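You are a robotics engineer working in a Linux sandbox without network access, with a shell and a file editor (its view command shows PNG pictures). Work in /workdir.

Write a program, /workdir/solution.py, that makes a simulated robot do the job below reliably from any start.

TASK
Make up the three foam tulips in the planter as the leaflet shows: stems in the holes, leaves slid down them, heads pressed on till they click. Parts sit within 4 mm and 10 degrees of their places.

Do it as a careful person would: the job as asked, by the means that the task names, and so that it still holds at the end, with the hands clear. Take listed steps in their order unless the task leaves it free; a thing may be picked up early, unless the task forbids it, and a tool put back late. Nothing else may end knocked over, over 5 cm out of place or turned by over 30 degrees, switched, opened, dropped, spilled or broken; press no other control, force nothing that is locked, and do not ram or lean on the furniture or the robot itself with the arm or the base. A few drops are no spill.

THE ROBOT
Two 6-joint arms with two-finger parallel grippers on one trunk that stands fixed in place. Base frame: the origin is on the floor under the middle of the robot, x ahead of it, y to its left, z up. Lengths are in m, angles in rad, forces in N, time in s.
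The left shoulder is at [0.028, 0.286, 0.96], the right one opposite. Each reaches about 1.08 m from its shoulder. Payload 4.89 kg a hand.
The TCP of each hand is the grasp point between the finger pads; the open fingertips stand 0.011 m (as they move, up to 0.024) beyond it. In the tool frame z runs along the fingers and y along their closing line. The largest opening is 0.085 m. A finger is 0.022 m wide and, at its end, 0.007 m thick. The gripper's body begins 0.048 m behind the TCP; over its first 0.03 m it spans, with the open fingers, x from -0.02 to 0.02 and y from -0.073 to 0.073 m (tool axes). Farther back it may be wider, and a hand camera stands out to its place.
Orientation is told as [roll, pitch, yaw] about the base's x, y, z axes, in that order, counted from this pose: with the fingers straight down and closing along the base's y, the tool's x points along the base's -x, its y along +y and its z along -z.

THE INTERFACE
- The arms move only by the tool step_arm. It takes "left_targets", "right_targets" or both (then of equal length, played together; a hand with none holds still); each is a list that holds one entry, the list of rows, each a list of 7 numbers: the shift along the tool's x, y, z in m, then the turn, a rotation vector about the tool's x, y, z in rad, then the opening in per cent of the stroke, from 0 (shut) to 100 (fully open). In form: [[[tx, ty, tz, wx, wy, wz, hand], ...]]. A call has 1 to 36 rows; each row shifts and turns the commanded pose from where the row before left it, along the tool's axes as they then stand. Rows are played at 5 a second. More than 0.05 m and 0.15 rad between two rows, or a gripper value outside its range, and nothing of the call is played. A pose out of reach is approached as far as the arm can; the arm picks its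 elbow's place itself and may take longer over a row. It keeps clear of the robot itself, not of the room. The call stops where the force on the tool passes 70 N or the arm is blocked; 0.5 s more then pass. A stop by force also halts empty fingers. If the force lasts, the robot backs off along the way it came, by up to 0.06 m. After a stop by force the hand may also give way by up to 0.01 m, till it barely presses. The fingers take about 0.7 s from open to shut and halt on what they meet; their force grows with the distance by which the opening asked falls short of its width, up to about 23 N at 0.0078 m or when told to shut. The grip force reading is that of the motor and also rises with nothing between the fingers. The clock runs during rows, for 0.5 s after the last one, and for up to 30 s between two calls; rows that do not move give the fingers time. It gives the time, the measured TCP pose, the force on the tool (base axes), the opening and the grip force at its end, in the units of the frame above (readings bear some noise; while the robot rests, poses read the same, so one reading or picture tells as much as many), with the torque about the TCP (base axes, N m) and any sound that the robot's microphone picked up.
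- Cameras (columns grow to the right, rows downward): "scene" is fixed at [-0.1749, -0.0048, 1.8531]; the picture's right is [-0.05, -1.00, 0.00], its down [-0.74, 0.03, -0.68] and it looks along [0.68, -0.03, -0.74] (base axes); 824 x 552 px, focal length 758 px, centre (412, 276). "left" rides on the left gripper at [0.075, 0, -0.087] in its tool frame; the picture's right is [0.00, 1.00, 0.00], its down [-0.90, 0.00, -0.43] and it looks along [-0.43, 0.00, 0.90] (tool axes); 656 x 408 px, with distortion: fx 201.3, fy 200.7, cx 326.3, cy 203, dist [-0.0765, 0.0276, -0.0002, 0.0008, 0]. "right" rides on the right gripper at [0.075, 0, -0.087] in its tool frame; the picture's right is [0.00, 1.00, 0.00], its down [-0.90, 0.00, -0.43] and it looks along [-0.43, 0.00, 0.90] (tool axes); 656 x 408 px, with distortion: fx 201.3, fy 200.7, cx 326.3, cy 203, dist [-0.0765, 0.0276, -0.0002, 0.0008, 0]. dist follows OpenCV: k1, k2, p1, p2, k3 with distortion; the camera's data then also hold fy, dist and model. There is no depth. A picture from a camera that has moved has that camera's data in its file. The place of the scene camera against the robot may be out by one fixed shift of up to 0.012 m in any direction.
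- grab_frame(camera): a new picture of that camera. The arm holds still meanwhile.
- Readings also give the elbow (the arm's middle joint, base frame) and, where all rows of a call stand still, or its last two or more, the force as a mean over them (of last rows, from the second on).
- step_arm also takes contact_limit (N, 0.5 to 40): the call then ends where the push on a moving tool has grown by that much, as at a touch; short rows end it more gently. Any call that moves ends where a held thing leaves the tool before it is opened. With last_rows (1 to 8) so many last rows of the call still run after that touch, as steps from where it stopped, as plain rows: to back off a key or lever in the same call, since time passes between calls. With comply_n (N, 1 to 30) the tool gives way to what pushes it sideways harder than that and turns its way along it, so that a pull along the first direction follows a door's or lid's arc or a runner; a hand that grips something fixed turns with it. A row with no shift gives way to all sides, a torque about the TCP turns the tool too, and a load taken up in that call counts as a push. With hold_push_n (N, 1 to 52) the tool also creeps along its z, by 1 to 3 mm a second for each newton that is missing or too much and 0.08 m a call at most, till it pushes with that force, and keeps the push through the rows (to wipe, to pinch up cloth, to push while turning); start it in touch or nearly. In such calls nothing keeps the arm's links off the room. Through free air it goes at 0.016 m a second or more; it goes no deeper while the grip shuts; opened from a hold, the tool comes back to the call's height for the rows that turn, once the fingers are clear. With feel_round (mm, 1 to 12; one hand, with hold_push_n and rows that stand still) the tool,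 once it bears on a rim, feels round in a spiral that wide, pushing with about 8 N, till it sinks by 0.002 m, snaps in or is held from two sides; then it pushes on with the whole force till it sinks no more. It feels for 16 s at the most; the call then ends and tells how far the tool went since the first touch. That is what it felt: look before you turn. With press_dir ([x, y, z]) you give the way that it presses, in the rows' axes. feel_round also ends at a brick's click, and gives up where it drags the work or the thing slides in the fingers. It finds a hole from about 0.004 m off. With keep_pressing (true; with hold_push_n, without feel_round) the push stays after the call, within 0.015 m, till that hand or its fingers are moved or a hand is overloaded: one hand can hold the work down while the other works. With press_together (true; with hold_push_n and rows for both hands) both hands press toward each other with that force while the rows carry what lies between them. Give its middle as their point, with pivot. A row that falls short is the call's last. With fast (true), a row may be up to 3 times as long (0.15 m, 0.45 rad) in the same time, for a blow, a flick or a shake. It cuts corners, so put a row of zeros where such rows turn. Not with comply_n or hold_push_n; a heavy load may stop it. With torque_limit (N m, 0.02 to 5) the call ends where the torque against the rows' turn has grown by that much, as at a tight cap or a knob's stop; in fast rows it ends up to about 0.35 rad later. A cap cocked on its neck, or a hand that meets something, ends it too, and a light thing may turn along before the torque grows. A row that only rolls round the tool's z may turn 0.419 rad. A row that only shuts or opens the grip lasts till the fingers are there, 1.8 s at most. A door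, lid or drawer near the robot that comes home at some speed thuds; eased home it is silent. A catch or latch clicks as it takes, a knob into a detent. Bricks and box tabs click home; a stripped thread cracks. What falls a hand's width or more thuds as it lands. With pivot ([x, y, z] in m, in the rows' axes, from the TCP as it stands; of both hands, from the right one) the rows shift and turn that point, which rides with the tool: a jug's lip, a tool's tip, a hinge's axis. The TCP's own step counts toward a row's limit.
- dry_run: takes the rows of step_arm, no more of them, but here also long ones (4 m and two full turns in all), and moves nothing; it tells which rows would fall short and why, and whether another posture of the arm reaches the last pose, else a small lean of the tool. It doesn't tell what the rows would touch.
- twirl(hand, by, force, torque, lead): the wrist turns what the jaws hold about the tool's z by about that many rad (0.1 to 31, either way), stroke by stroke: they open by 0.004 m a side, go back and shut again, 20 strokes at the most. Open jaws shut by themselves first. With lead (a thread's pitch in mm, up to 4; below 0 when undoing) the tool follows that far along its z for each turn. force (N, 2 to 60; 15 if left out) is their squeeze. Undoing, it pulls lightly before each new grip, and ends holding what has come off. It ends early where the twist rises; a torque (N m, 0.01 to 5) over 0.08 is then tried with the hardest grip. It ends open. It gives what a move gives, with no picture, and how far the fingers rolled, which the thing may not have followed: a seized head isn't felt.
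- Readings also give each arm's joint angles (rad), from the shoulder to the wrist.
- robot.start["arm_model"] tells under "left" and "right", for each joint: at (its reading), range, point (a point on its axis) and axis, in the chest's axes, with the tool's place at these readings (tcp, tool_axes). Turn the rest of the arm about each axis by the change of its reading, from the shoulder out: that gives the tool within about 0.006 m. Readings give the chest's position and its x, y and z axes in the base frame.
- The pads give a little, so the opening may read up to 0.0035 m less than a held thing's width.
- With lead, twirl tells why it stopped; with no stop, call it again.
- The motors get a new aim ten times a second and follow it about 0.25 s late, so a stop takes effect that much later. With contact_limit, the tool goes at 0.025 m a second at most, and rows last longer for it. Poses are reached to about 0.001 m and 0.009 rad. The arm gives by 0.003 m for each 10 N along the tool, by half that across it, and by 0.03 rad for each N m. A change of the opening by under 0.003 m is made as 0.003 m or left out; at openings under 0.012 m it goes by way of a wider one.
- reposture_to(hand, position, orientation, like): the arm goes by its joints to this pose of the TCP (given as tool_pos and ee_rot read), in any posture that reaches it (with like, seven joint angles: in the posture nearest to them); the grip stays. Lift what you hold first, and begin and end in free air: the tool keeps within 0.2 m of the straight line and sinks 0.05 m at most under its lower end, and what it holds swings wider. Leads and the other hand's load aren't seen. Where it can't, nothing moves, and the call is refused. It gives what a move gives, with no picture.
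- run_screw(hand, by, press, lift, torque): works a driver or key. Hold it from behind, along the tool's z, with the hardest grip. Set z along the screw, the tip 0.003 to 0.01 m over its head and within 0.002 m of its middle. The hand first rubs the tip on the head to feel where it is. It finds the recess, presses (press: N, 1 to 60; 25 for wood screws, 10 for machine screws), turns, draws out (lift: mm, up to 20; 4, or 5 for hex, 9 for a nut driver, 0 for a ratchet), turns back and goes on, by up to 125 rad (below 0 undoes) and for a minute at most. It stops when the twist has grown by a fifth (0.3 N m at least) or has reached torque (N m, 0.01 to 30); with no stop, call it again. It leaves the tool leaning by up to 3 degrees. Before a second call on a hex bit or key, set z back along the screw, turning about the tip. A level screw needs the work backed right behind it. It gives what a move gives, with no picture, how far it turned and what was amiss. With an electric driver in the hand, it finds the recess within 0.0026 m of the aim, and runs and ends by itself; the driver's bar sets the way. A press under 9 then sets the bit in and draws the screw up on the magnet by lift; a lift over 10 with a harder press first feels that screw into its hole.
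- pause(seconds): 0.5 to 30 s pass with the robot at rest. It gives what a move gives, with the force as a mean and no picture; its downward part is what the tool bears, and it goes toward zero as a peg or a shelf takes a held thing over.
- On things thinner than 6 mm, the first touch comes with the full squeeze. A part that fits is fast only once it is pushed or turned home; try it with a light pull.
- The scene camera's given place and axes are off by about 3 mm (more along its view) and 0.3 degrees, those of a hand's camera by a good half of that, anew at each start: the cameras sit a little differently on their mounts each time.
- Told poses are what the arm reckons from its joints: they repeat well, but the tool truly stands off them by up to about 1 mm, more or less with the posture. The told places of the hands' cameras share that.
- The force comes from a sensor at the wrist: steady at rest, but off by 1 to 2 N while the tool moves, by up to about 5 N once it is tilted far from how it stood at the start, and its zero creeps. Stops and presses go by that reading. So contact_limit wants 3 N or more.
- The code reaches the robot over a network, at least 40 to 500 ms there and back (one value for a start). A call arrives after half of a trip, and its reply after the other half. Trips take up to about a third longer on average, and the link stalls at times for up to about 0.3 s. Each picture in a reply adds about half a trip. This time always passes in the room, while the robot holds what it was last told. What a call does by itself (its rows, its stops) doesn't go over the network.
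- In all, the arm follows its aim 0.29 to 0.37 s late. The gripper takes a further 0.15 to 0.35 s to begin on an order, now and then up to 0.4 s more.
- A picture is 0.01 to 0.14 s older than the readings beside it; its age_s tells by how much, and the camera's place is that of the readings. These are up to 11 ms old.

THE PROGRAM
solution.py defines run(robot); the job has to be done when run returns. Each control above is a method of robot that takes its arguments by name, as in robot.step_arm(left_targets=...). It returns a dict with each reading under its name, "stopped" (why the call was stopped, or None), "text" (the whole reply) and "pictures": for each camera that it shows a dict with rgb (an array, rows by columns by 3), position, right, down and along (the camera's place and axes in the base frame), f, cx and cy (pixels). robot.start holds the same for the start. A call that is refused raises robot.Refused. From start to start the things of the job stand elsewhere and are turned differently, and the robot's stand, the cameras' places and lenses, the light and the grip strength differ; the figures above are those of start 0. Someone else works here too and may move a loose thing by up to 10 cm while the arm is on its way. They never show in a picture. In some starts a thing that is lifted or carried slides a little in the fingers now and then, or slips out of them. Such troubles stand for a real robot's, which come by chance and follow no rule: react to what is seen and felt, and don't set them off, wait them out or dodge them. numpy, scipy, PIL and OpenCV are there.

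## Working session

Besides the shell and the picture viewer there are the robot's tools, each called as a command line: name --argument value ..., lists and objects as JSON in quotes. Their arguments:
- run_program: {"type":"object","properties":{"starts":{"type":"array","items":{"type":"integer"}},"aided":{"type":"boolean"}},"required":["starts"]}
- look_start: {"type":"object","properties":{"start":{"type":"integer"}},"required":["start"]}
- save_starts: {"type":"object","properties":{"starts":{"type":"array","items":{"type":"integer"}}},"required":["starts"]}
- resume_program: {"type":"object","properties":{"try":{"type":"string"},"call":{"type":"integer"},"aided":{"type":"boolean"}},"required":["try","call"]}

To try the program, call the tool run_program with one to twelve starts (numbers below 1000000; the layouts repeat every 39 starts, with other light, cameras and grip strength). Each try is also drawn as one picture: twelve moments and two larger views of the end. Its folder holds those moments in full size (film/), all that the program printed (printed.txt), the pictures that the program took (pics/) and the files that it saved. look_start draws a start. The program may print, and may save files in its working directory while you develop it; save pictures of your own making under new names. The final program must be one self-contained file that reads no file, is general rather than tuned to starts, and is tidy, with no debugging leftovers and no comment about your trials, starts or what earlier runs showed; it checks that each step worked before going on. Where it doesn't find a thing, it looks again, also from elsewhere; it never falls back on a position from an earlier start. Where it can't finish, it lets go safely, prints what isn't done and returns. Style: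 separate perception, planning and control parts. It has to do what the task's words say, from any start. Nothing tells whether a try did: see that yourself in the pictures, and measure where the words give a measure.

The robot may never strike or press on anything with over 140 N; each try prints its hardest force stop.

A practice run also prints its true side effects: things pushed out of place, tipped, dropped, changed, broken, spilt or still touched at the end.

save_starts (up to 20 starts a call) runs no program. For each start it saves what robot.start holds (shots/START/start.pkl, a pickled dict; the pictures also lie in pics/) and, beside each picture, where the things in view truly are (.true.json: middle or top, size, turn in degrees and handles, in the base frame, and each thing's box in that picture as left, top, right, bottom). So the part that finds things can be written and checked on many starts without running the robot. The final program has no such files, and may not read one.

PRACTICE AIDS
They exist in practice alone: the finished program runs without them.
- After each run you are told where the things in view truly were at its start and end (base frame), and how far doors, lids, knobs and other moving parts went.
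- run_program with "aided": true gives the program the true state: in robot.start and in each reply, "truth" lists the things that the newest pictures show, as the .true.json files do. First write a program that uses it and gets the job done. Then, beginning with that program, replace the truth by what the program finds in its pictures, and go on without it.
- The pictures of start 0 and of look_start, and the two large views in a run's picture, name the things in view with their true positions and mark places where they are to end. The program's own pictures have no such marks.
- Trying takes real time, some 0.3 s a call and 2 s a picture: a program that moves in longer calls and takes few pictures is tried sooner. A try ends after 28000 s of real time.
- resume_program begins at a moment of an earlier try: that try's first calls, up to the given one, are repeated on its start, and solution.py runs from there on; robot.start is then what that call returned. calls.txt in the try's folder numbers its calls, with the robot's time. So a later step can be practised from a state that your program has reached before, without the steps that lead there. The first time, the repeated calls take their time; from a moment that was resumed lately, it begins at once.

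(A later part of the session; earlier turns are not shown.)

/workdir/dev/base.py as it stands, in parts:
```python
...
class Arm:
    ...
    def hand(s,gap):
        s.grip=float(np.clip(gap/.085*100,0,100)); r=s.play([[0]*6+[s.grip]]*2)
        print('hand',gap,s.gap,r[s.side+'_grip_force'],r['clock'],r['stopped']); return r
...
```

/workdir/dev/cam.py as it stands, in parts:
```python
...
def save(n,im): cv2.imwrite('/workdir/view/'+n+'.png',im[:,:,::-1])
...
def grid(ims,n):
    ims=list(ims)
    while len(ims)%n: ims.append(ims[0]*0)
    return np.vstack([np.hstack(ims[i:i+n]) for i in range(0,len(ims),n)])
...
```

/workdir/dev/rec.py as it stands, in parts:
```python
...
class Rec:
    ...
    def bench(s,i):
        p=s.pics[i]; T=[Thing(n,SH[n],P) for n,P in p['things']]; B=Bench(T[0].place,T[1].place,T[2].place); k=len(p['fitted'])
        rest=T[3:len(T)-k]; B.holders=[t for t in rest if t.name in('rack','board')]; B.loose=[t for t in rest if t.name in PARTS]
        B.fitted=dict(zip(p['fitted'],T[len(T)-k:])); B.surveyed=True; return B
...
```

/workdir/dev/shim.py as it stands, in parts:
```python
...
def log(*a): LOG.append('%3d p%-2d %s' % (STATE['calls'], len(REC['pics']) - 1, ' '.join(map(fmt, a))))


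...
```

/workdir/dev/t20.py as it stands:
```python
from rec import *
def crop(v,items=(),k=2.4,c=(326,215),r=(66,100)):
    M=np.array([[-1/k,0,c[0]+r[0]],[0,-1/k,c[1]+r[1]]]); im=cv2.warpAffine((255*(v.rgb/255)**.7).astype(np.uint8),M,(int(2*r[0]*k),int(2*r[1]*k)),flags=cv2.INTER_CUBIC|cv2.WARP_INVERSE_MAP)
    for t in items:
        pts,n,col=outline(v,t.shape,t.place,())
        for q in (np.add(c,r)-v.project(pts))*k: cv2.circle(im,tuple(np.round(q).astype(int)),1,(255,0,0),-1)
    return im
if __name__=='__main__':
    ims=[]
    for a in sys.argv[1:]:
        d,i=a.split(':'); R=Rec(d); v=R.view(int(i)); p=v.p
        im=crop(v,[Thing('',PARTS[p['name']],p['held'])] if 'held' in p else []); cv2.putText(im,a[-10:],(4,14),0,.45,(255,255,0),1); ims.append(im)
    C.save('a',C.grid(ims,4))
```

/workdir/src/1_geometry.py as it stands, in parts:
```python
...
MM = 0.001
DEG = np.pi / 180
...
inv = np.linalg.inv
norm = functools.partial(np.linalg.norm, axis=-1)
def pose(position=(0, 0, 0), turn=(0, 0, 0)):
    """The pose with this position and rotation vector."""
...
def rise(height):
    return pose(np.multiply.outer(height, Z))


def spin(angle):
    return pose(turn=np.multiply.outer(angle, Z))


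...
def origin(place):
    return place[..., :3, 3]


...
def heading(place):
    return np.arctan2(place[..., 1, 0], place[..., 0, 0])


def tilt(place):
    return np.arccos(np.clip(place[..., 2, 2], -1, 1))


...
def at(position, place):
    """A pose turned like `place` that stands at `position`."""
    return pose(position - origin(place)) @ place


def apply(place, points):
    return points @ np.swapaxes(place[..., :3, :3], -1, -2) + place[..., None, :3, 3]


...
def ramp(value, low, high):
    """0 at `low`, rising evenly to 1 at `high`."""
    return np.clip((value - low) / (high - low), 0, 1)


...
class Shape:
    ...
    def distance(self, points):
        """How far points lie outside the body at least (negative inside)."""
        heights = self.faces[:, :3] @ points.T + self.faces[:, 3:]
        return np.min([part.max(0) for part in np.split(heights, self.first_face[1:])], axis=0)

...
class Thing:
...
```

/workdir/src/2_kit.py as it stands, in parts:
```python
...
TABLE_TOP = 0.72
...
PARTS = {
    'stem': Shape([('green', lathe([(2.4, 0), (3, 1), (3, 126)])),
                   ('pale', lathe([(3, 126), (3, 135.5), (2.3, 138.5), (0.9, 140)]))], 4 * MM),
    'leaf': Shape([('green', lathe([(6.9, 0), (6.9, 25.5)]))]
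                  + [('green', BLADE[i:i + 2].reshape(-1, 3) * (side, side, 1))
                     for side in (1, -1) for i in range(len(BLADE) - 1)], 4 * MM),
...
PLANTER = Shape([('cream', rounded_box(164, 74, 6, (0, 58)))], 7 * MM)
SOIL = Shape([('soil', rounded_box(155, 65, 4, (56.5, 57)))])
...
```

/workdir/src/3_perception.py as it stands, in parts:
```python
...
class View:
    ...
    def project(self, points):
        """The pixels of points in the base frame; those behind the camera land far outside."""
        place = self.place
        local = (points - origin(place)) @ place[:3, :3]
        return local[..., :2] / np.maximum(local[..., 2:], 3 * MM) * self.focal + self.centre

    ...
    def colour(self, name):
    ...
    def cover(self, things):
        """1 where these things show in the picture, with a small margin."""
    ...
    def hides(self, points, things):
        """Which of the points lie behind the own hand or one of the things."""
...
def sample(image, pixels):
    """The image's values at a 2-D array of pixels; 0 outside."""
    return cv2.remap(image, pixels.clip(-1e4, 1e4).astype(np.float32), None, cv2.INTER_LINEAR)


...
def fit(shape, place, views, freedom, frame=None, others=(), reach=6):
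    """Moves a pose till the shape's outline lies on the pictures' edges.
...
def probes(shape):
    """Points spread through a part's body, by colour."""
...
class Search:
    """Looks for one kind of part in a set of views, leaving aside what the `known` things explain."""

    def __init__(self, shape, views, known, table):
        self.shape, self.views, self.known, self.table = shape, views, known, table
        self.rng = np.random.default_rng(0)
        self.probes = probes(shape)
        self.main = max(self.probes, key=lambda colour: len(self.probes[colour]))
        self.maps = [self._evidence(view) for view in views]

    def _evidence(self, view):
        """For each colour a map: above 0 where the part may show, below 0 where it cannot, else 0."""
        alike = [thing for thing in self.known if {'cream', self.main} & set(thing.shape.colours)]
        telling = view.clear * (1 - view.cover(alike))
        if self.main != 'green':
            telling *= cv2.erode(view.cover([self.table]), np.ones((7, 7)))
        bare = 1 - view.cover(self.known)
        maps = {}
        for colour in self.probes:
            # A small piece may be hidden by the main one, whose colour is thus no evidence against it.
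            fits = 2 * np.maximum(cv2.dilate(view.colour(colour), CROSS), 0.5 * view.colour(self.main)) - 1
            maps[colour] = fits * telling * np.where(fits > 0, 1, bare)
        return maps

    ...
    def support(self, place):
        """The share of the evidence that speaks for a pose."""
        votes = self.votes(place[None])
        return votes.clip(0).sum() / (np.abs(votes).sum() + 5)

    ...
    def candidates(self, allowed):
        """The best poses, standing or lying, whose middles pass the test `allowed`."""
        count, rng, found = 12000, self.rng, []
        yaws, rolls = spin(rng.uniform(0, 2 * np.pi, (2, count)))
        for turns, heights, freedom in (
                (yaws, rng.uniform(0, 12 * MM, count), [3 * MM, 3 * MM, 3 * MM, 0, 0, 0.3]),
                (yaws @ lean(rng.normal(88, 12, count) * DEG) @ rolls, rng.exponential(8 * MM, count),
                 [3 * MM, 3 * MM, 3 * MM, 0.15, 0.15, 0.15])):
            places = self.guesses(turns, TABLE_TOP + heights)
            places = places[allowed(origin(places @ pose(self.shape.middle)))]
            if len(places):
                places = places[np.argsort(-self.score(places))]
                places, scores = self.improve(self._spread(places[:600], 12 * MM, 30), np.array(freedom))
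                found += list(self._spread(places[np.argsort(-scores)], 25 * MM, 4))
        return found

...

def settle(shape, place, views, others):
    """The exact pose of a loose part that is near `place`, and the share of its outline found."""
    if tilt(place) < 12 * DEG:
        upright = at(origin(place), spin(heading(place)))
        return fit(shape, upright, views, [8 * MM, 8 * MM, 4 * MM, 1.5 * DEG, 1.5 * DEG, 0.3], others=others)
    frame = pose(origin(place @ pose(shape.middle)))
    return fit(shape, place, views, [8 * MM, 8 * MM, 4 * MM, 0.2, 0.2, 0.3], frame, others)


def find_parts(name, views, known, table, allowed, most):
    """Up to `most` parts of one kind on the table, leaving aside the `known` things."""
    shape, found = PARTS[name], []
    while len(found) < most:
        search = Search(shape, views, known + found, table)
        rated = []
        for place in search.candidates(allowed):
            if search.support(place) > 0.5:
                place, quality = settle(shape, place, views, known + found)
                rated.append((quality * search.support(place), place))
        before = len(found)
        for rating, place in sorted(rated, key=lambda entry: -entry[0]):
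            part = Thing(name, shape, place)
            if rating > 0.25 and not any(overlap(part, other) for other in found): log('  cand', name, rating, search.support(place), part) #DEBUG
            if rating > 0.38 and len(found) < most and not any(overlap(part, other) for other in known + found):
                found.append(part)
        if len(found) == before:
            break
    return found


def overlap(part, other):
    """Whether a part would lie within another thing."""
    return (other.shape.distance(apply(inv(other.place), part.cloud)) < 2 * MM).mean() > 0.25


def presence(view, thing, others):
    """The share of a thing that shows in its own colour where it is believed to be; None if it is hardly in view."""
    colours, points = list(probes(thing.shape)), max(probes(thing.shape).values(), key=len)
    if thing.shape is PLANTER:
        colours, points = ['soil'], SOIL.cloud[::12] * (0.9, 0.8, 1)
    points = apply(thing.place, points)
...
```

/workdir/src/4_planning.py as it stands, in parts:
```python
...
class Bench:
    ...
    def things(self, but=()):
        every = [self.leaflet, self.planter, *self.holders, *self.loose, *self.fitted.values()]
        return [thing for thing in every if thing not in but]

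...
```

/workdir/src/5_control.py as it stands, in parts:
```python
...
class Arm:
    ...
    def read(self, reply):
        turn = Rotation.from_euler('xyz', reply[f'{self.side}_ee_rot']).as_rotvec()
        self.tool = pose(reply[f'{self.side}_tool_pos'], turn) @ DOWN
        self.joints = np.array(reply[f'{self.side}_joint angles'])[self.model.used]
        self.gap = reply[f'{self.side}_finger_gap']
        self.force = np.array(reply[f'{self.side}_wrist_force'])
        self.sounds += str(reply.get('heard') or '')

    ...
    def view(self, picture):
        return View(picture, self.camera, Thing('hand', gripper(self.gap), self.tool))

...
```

```bash
cd /workdir; python - <<'E'
p='src/3_perception.py'; s=open(p).read()
i=s.index("def settle(shape"); s=s[:i]+'''def settle(shape, place, views, others):
    """The exact pose of a loose part that is near `place`, and the share of its outline found."""
    if tilt(place) > 12 * DEG:
        frame = pose(origin(place @ pose(shape.middle)))
        place, quality = fit(shape, place, views, [8 * MM, 8 * MM, 4 * MM, 0.2, 0.2, 0.3], frame, others)
        if tilt(place) > 20 * DEG:
            return place, quality
    upright = at(origin(place), spin(heading(place)))
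    return fit(shape, upright, views, [8 * MM, 8 * MM, 4 * MM, 1 * DEG, 1 * DEG, 0.3], others=others)


def is_possible(part, others):
    """Whether a part rests on something and lies within nothing."""
    cloud = part.cloud
    gaps = {other: other.shape.distance(apply(inv(other.place), cloud)) for other in others}
    borne = any(gap.min() < 4 * MM for other, gap in gaps.items() if other.name not in PARTS)
    within = any((gap < (2 if other.name in PARTS else -1) * MM).mean() > 0.3 for other, gap in gaps.items())
    lowest = cloud[:, 2].min() - TABLE_TOP
    return lowest > -5 * MM and (lowest < 5 * MM or borne) and not within


def find_parts(name, views, known, table, allowed, most):
    """Up to `most` parts of one kind on the table, leaving aside the `known` things. Doubtful ones come last."""
    shape, found, fits = PARTS[name], [], []
    search = Search(shape, views, known, table)
    for least in (0.6, 0.6, 0.6, 0.5, 0.38):
        if len(found) < most:
            fits += [settle(shape, place, views, known + found)
                     for place in search.candidates(allowed) if search.support(place) > 0.5]
        while len(found) < most:
            fits = [entry for entry in fits if is_possible(Thing(name, shape, entry[0]), known + found)]
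            ratings = [quality * search.support(place) for place, quality in fits]
            if max(ratings, default=0) < least:
                break
            found.append(Thing(name, shape, fits[np.argmax(ratings)][0]))
            log('  cand', name, least, max(ratings), found[-1]) #DEBUG
            search.leave_aside(known + found)
    return found


def presence(view, thing, others):
    """The share of a thing that shows in its own colours where it is believed to be; None if it is hardly in view."""
    colours, points = list(probes(thing.shape)), max(probes(thing.shape).values(), key=len)
    if thing.shape is PLANTER:
        colours, points = ['soil'], SOIL.cloud[::12] * (0.9, 0.8, 1)
    points = apply(thing.place, points)
    pixels = view.project(points)[None]
    seen = (sample(view.clear, pixels)[0] > 0.99) & (norm(points - origin(view.place)) < 0.45)
    seen[seen] = ~view.hides(points[seen], others)
    if seen.mean() < 0.3:
        return None
    fits = cv2.dilate(np.max([view.colour(colour) for colour in colours], axis=0), np.ones((5, 5)))
    return (sample(fits, pixels)[0][seen] > 0.5).mean()


# --- Parts in the hand and in the planter --------------------------------------------------------

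def fit_held(view, part, play, along=0.1 * MM):
    """The pose of a part in the fingers. One picture says little of how far away it is, so that is kept."""
    frame, sight = pose(origin(part.place)), origin(part.place) - origin(view.place)
    frame[:3, :3] = Rotation.align_vectors([sight], [Z])[0].as_matrix()
    return fit(part.shape, part.place, [view], [2 * MM, 2 * MM, along, play, play, play], frame, reach=8)


class Slide:
    """Tells from a part's silhouette how far it has slid and turned in the fingers."""

    def __init__(self, view, part, others):
        self.view, self.part = view, part
        main = max(probes(part.shape).items(), key=lambda entry: len(entry[1]))[0]
        self.pieces = [corners for corners, colour in zip(part.shape.corners, part.shape.colours) if colour == main]
        alike = view.cover([thing for thing in others if {'cream', main} & set(thing.shape.colours)])
        fits = 2 * view.colour(main) - 1
        evidence = np.where(fits > 0, fits * (1 - alike * view.clear), fits * view.clear * ramp(view.light, 0.15, 0.3))
        self.corner = (view.centre - (90, 130)).astype(int)
        self.evidence = evidence[self.corner[1]:, self.corner[0]:][:290, :180].astype(np.float32)
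        self.area = self.silhouettes(part.place[None])[0].sum() + 1

    def silhouettes(self, places):
        masks = np.zeros((len(places), *self.evidence.shape), np.uint8)
        for corners in self.pieces:
            pixels = (self.view.project(apply(places, corners)) - self.corner).clip(-1e3, 1e3)
            for mask, points in zip(masks, (8 * pixels).round().astype(np.int32)):
                cv2.fillConvexPoly(mask, cv2.convexHull(points), 1, shift=3)
        return masks

    def scores(self, places):
        return np.array([self.evidence[mask > 0].sum() for mask in self.silhouettes(places)]) / self.area

    def best(self):
        """The likeliest pose, if the part has slid down or turned about the middle of the pads."""
        rng, pads = np.random.default_rng(0), self.view.hand.place @ rise(8 * MM)
        turns = {'stem': (0.3, 2, 0.3), 'leaf': (8, 8, 14)}.get(self.part.name, (3, 3, 3))
        spread = np.array([14 * MM, 1.5 * MM, 1.5 * MM if self.part.name == 'leaf' else 0.3 * MM, *np.multiply(turns, DEG)])
        down = pads[:3, :3].T @ -Z * (1, 0, 1)
        moves = np.array([down / norm(down), np.cross(Y, down / norm(down)), Y])
        mean, scale = np.array([0.7, 0, 0, 0, 0, 0]), np.eye(6)
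        for _ in range(8):
            draws = np.vstack([mean, rng.multivariate_normal(mean, scale, 150)])
            change = draws * spread
            places = pads @ pose(change[:, :3] @ moves, change[:, 3:]) @ inv(pads) @ self.part.place
            order = np.argsort(0.01 * (draws ** 2).sum(1) - self.scores(places))[:20]
            mean, scale = draws[order[:8]].mean(0), 0.8 * np.cov(draws[order].T) + 0.25 * scale
        return places[order[0]]


def fit_planted(views, part, mouth, others):
    """The pose of a part in the planter: a stem leans a little in its hole, and a leaf turns and slides on it."""
    if part.name != 'leaf':
        freedom = [0.5 * MM, 0.5 * MM, 0.4 * MM, 2 * DEG, 2 * DEG, 1e-5]
        return fit(part.shape, part.place, views, freedom, mouth @ rise(-18 * MM), others, reach=8)
    freedom, best = [0.7 * MM, 0.7 * MM, 2 * MM, 1 * DEG, 1 * DEG, 10 * DEG], (None, -1)
    for turn in np.array([0, -12, 12, -25, 25, -40, 40, -55, 55, -72, 72, 90]) * DEG:
        if best[1] < 0.78:
            best = max(best, fit(part.shape, part.place @ spin(turn), views, freedom, mouth, others, reach=8),
                       key=lambda entry: entry[1])
    return best


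'''
s=s.replace('''    def __init__(self, shape, views, known, table):
        self.shape, self.views, self.known, self.table = shape, views, known, table
        self.rng = np.random.default_rng(0)
        self.probes = probes(shape)
        self.main = max(self.probes, key=lambda colour: len(self.probes[colour]))
        self.maps = [self._evidence(view) for view in views]
''','''    def __init__(self, shape, views, known, table):
        self.shape, self.views, self.table = shape, views, table
        self.rng = np.random.default_rng(0)
        self.probes = probes(shape)
        self.main = max(self.probes, key=lambda colour: len(self.probes[colour]))
        self.leave_aside(known)

    def leave_aside(self, known):
        self.maps = [self._evidence(view, known) for view in self.views]
''').replace("def _evidence(self, view):","def _evidence(self, view, known):").replace("for thing in self.known if","for thing in known if").replace("view.cover(self.known)","view.cover(known)")
s=s.replace('''        yaws, rolls = spin(rng.uniform(0, 2 * np.pi, (2, count)))
''','''        yaws, rolls = spin(rng.uniform(0, 2 * np.pi, count)), spin(rng.normal(90, 35, count) * DEG)
''')
open(p,'w').write(s)
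E
cd dev; cat > t21.py <<'E'
from t20 import *
# slip search on recorded in-hand pictures; prior = first prior of that carry
ims=[]
for d in sys.argv[1:]:
    R=Rec(d); base=None; out=[]
    for i,p in enumerate(R.pics):
        if 'held' not in p: base=None; continue
        if base is None: base=p['prior']
        v=R.view(i); B=R.bench(i); part=Thing(p['name'],PARTS[p['name']],p['tool']@base); t0=time.time()
        pl,q=fit_held(v,part,4*DEG if part.name=='leaf' else 1*DEG)
        S=Slide(v,part,B.things()); b=S.best(); s0,s1,s2=S.scores(np.array([part.place,pl,b]))
        h={'stem':.07,'leaf':.0375}.get(part.name,.03); m=origin(part.place@rise(h)); t=min(p['truth'],key=lambda t:norm(np.subtract(t['centre'],m)))
        dz=lambda P:(origin(P@rise(h))-t['centre'])[2]*1e3
        out.append('%s%d q%.2f s%.2f/%.2f/%.2f z%.0f/%.0f'%(part.name[0],i,q,s0,s1,s2,dz(pl),dz(b)))
        if abs(dz(pl))>6: ims.append(crop(v,[Thing('',part.shape,b)]))
    print(d,' | '.join(out),'%.2fs'%(time.time()-t0))
if ims: C.save('a',C.grid(ims[:8],4))
E
python t21.py 011_start4 011_start6 011_start2
```

```text
011_start4 s19 q0.55 s0.14/0.15/0.21 z-0/-3 | s20 q0.56 s-0.11/-0.09/-0.07 z-1/5 | s21 q0.60 s-0.07/-0.07/-0.04 z-0/1 | s24 q0.66 s0.30/0.31/0.34 z0/2 | s25 q0.60 s-0.10/-0.09/-0.06 z0/9 | s26 q0.71 s-0.07/-0.06/-0.05 z1/-2 | s29 q0.54 s-0.02/-0.01/0.02 z-1/5 | s30 q0.58 s-0.13/-0.14/-0.11 z-1/8 | s31 q0.58 s-0.13/-0.13/-0.12 z-0/1 | l34 q0.86 s0.76/0.78/0.79 z0/4 | l35 q0.87 s0.19/0.20/0.21 z-0/6 | l36 q0.87 s0.22/0.23/0.24 z1/6 | l39 q0.39 s0.32/0.33/0.41 z20/15 | l40 q0.39 s-0.06/-0.05/0.05 z20/14 | l41 q0.40 s-0.05/-0.04/0.06 z20/12 0.16s
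011_start6 s19 q0.59 s0.11/0.11/0.28 z13/-8 | s20 q0.74 s0.04/0.01/0.07 z14/10 | s21 q0.74 s0.05/0.07/0.09 z13/10 | s22 q0.67 s0.08/0.09/0.12 z-1/-5 | s25 q0.84 s0.36/0.37/0.47 z-1/-7 | s26 q0.85 s0.22/0.30/0.32 z-1/-8 | s27 q0.84 s0.22/0.26/0.29 z-0/-7 | s30 q0.84 s0.35/0.36/0.45 z-1/-7 | s31 q0.88 s0.31/0.32/0.37 z-0/-7 | s32 q0.86 s0.26/0.26/0.32 z-1/-8 | l35 q0.82 s0.78/0.79/0.81 z-2/2 | l36 q0.77 s0.46/0.52/0.54 z-1/7 | l37 q0.72 s0.46/0.51/0.55 z-1/7 | l40 q0.76 s0.79/0.81/0.84 z-2/2 | l41 q0.60 s0.82/0.82/0.87 z-0/2 | l42 q0.63 s0.82/0.83/0.87 z-0/0 0.14s
011_start2 s19 q0.86 s0.34/0.36/0.44 z-0/-6 | s20 q0.77 s-0.03/-0.00/0.05 z-0/-7 | s21 q0.80 s0.07/0.12/0.14 z-1/-7 | s24 q0.86 s0.29/0.33/0.41 z-1/-8 | s25 q0.72 s-0.04/0.08/0.03 z0/-7 | s26 q0.75 s-0.06/0.02/0.01 z-0/-6 | s29 q0.84 s0.32/0.31/0.42 z-1/-8 | s30 q0.80 s-0.01/0.06/0.05 z-1/-7 | s31 q0.76 s0.01/0.09/0.06 z-1/-7 | l34 q0.78 s0.75/0.78/0.79 z-0/3 | l35 q0.75 s0.17/0.18/0.19 z-0/3 | l36 q0.73 s0.20/0.22/0.22 z-0/3 | l39 q0.75 s0.74/0.75/0.76 z-0/1 | l40 q0.82 s0.81/0.82/0.82 z-1/-2 | l41 q0.84 s0.80/0.82/0.82 z-1/-1 | l44 q0.73 s0.29/0.31/0.33 z-2/-0 | l45 q0.68 s0.85/0.89/0.90 z-1/1 | l46 q0.71 s0.87/0.90/0.91 z-2/0 | p49 q0.51 s0.31/0.32/0.32 z-0/-1 | p50 q0.55 s0.80/0.82/0.82 z-0/0 | p51 q0.56 s0.86/0.88/0.88 z-0/1 | w54 q0.54 s0.94/0.97/1.27 z-2/20 | w55 q0.46 s0.76/0.77/1.10 z-2/23 | w56 q0.48 s0.72/0.73/1.12 z-2/20 | y68 q0.49 s0.75/0.79/0.78 z-2/-1 | y69 q0.50 s0.05/0.08/0.07 z-2/-3 | y70 q0.57 s0.07/0.11/0.09 z-2/-3 | y71 q0.62 s0.02/0.06/0.04 z-2/-3 | y72 q0.60 s0.02/0.06/0.04 z-2/-3 | y73 q0.64 s0.02/0.07/0.04 z-2/-4 | y74 q0.62 s0.01/0.07/0.04 z-2/-3 0.07s
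```

```bash
cd /workdir; ls; ls src dev; wc -l src/*; cat src/1_geometry.py src/2_kit.py
```

```text
dev
pics
runs
shots
solution.py
src
start0
view
dev:
base.py
build.sh
cal7.npy
cam.py
col.py
kin.py
lib.py
moves.py
rec.py
sheet.py
shim.py
t1.py
t10.py
t11.py
t12.py
t13.py
t14.py
t15.py
t16.py
t17.py
t18.py
t19.py
t2.py
t20.py
t21.py
t3.py
t4.py
t5.py
t6.py
t7.py
t8.py
t9.py
truth.py

src:
1_geometry.py
2_kit.py
3_perception.py
4_planning.py
5_control.py
6_job.py
  184 src/1_geometry.py
   82 src/2_kit.py
  611 src/3_perception.py
  299 src/4_planning.py
   79 src/5_control.py
  264 src/6_job.py
 1519 total
"""Make up three foam tulips in their planter, as the leaflet shows.

The parts of this file, in order: geometry, the kit and the hand, perception,
planning, control, and the job that ties them together. Poses are 4x4 matrices
in the base frame and may be stacked; lengths are in m and angles in rad.
"""
import functools
import itertools
from dataclasses import dataclass

import cv2
import numpy as np
from scipy.optimize import least_squares
from scipy.spatial import ConvexHull, cKDTree
from scipy.spatial.transform import Rotation

# =============================================================================
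# Geometry
# =============================================================================

MM = 0.001
DEG = np.pi / 180
X, Y, Z = np.eye(3)
inv = np.linalg.inv
norm = functools.partial(np.linalg.norm, axis=-1)


def pose(position=(0, 0, 0), turn=(0, 0, 0)):
    """The pose with this position and rotation vector."""
    position, turn = np.broadcast_arrays(np.asarray(position, float), np.asarray(turn, float))
    stack = position.shape[:-1]
    out = np.zeros(stack + (4, 4))
    out[..., :3, :3] = Rotation.from_rotvec(turn.reshape(-1, 3).copy()).as_matrix().reshape(stack + (3, 3))
    out[..., :3, 3] = position
    out[..., 3, 3] = 1
    return out


def rise(height):
    return pose(np.multiply.outer(height, Z))


def spin(angle):
    return pose(turn=np.multiply.outer(angle, Z))


def lean(angle):
    return pose(turn=np.multiply.outer(angle, Y))


def origin(place):
    return place[..., :3, 3]


def axis(place):
    return place[..., :3, 2]


def heading(place):
    return np.arctan2(place[..., 1, 0], place[..., 0, 0])


def tilt(place):
    return np.arccos(np.clip(place[..., 2, 2], -1, 1))


def turn_of(place):
    """The rotation vector of a pose."""
    vectors = Rotation.from_matrix(place[..., :3, :3].reshape(-1, 3, 3)).as_rotvec()
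    return vectors.reshape(place.shape[:-2] + (3,))


def at(position, place):
    """A pose turned like `place` that stands at `position`."""
    return pose(position - origin(place)) @ place


def apply(place, points):
    return points @ np.swapaxes(place[..., :3, :3], -1, -2) + place[..., None, :3, 3]


def wrap(angle, period=2 * np.pi):
    return (angle + period / 2) % period - period / 2


def ramp(value, low, high):
    """0 at `low`, rising evenly to 1 at `high`."""
    return np.clip((value - low) / (high - low), 0, 1)


def between(start, end, count):
    """`count` poses on the straight way from `start` to `end`, the last one being `end`."""
    share = np.arange(1, count + 1)[:, None] / count
    step = inv(start) @ end
    return start @ pose(share * origin(step), share * turn_of(step))


def paced(path, step, turn, eased=False):
    """Poses along a path, its first left out, at most `step` and `turn` apart. Eased, they crowd at both ends."""
    moves = inv(path[:-1]) @ path[1:]
    times = np.append(0, np.cumsum(np.maximum(norm(origin(moves)) / step, norm(turn_of(moves)) / turn) + 1e-9))
    marks = np.linspace(0, 1, int(times[-1] * (1.5 if eased else 1)) + 2)[1:]
    marks = times[-1] * (marks ** 2 * (3 - 2 * marks) if eased else marks)
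    index = np.searchsorted(times, marks).clip(1, len(moves)) - 1
    share = ((marks - times[index]) / np.diff(times)[index])[:, None]
    return path[index] @ pose(share * origin(moves[index]), share * turn_of(moves[index]))


class Shape:
    """A rigid body made of convex pieces, each given as (colour, corner points in mm)."""

    def __init__(self, pieces, spacing=5 * MM):
        self.colours = np.array([colour for colour, _ in pieces])
        self.corners = [np.asarray(corners, float) * MM for _, corners in pieces]
        self.hulls = [ConvexHull(corners) for corners in self.corners]
        faces = [np.unique(hull.equations.round(5), axis=0) for hull in self.hulls]
        self.faces = np.vstack(faces)
        self.first_face = np.cumsum([0] + [len(f) for f in faces[:-1]])
        self.spacing = spacing
        every = np.vstack(self.corners)
        self.middle = (every.min(0) + every.max(0)) / 2
        self.radius = norm(every - self.middle).max()

    def cloud(self):
        """Points spread over the surface."""
        points = []
        for hull in self.hulls:
            for triangle in hull.points[hull.simplices]:
                steps = int(1.5 * norm(triangle - np.roll(triangle, 1, 0)).max() / self.spacing) + 1
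                i, j = np.triu_indices(steps + 1)
                points.append(np.column_stack([i, j - i, steps - j]) / steps @ triangle)
        points = np.vstack(points)
        points = points[np.argsort(-norm(points - self.middle))]
        return points[np.unique(np.round(points / self.spacing), axis=0, return_index=True)[1]]

    def distance(self, points):
        """How far points lie outside the body at least (negative inside)."""
        heights = self.faces[:, :3] @ points.T + self.faces[:, 3:]
        return np.min([part.max(0) for part in np.split(heights, self.first_face[1:])], axis=0)

    def hits(self, start, rays):
        """At what multiple of each ray it enters each piece (inf where it misses)."""
        slope = rays @ self.faces[:, :3].T
        crossing = -(self.faces[:, :3] @ start + self.faces[:, 3]) / np.where(slope == 0, 1e-12, slope)
        enter = np.maximum.reduceat(np.where(slope < 0, crossing, 0), self.first_face, axis=1)
        leave = np.minimum.reduceat(np.where(slope < 0, np.inf, crossing), self.first_face, axis=1)
        return np.where(enter < leave, enter, np.inf)


def box(xs, ys, zs):
    return np.array(list(itertools.product(xs, ys, zs)), float)


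def lathe(profile, centre=(0, 0), sides=16):
    """The corners of a round body with the profile [(radius, height), ...]."""
    angles = np.arange(sides) * 2 * np.pi / sides
    return np.array([(centre[0] + r * np.cos(a), centre[1] + r * np.sin(a), z) for r, z in profile for a in angles])


def rounded_box(length, width, corner, zs):
    return np.vstack([lathe([(corner, z) for z in zs], (sx * (length / 2 - corner), sy * (width / 2 - corner)))
                      for sx in (-1, 1) for sy in (-1, 1)])


def prism(outline_yz, half_width):
    return np.array([(x, y, z) for x in (-half_width, half_width) for y, z in outline_yz], float)


@dataclass(eq=False)
class Thing:
    name: str
    shape: Shape
    place: np.ndarray

    @property
    def middle(self):
        return apply(self.place, self.shape.middle[None])[0]

    @property
    def cloud(self):
        return apply(self.place, self.shape.cloud)


# =============================================================================
# The kit and the hand. A thing's frame stands at the middle of its foot, z up.
# =============================================================================

TABLE_TOP = 0.72
TABLE_SIZE = (0.94, 0.44)
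SOIL_HEIGHT = 56 * MM
HOLE_SPACING = 50 * MM
HOLE_DEPTHS = (48 * MM, 28 * MM, 48 * MM)
STEM_LENGTH = 140 * MM
HEAD_SOCKET = 14 * MM

BLADE = np.array([  # rows of one edge, the midrib and the other edge, from the root to the tip
    [(7.4, 0.5, 12.6), (8.0, 0, 12.6), (7.2, -0.5, 12.6)],
    [(6.5, 5.4, 22.2), (8.8, 0, 21.8), (5.7, -5.0, 22.3)],
    [(6.9, 8.0, 32.0), (10.6, 0, 31.1), (6.6, -7.8, 32.1)],
    [(8.4, 9.4, 42.0), (13.3, 0, 40.3), (9.1, -9.6, 41.7)],
    [(11.3, 9.7, 52.1), (17.0, 0, 49.6), (13.3, -10.4, 51.2)],
    [(14.8, 9.1, 60.0), (20.5, 0, 57.0), (17.6, -10.2, 58.5)],
    [(19.5, 7.5, 67.5), (24.7, 0, 64.4), (22.6, -8.9, 65.6)],
    [(24.2, 5.2, 72.6), (28.2, 0, 69.9), (26.8, -6.5, 70.8)],
    [(30.5, 0.4, 74.7), (31.1, 0, 74.3), (30.7, -0.5, 74.6)]])
BLOOM = [(6.5, 13), (10.1, 15.5), (14.7, 20.5), (17.1, 27), (17.3, 35), (16.5, 44), (14, 53), (11, 58.5)]

PARTS = {
    'stem': Shape([('green', lathe([(2.4, 0), (3, 1), (3, 126)])),
                   ('pale', lathe([(3, 126), (3, 135.5), (2.3, 138.5), (0.9, 140)]))], 4 * MM),
    'leaf': Shape([('green', lathe([(6.9, 0), (6.9, 25.5)]))]
                  + [('green', BLADE[i:i + 2].reshape(-1, 3) * (side, side, 1))
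                     for side in (1, -1) for i in range(len(BLADE) - 1)], 4 * MM),
    **{colour: Shape([('green', lathe([(6.2, 0), (6.2, 14)])), (colour, lathe(BLOOM))])
       for colour in ('pink', 'yellow', 'white')}}
HEADS = ('pink', 'yellow', 'white')

TABLE = Shape([('table', box((-470, 470), (-220, 220), (-20, 0)))])
PLANTER = Shape([('cream', rounded_box(164, 74, 6, (0, 58)))], 7 * MM)
SOIL = Shape([('soil', rounded_box(155, 65, 4, (56.5, 57)))])
RACK = Shape([('wood', box((-84, 84), (-28, 28), (0, 32)))], 7 * MM)
BOARD = Shape([('wood', box((-84, 84), (-35, 35), (0, 10)))]
              + [('wood', box((x - 3, x + 3), (-3, 3), (10, 26))) for x in (-56, 0, 56)], 7 * MM)
LEAFLET = Shape([('cream', prism([(0, 0), (153, 265), (193, 0)], 210))], 12 * MM)

# What the leaflet shows. The planter's x runs from left to right as seen from its printed side,
# its holes are counted that way, and turns are counted from it.
STEPS = ([('stem', hole) for hole in range(3)] + [('leaf', hole) for hole in range(3)]
         + [('pink', 0), ('white', 2), ('yellow', 1)])
LEAF_TURN = 64 * DEG

STROKE = 85 * MM
PAD_LENGTH = 37.5 * MM
DOWN = lean(np.pi)


def fingertip(gap):
    """How far the fingertips stand beyond the TCP at this opening."""
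    swing = np.arcsin(gap / (2 * 57.5 * MM) - np.sin(5.7 * DEG))
    return 11 * MM + 57.5 * MM * (np.cos(swing) - np.cos(39.8 * DEG))


def gripper(gap):
    """The hand's shape in the tool frame at this opening."""
    return _gripper(round(gap / MM))


@functools.cache
def _gripper(gap):
    inner, tip = gap / 2, fingertip(gap * MM) / MM
    finger = [prism([(inner, tip), (inner + 7, tip), (inner + 9, tip - 38), (inner, tip - 38)], 11),
              prism([(inner + 7, tip - 17), (inner + 13, tip - 22), (inner + 32, tip - 48), (inner + 30, tip - 56),
                     (inner + 4, tip - 50), (inner + 4, tip - 38)], 13.5),
              prism([(inner + 4, tip - 41), (inner + 12, tip - 37), (inner + 20, tip - 44), (21, -81), (7, -75)], 19.5),
              prism([(inner + 32, tip - 47), (inner + 19, tip - 52), (30, -88), (62 + inner * 0.27, -63 - inner * 0.4),
                     (58, -58 - inner * 0.8)], 13.5)]
    body = [prism([(-13, -70), (13, -70), (38, -80), (38, -100), (-38, -100), (-38, -80)], 30),
            prism([(-14, -50), (14, -50), (20, -75), (-20, -75)], 18),
            lathe([(44, -100), (44, -250)], sides=8),
            box((-64, -30), (-24, 24), (-145, -88))]
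    camera = [box((40, 80), (-8, 8), (-128, -102)), box((62, 102), (-15, 15), (-120, -82))]
    return Shape([('hand', piece * (1, side, 1)) for piece in finger for side in (1, -1)]
                 + [('hand', piece) for piece in body + camera], 12 * MM)
```

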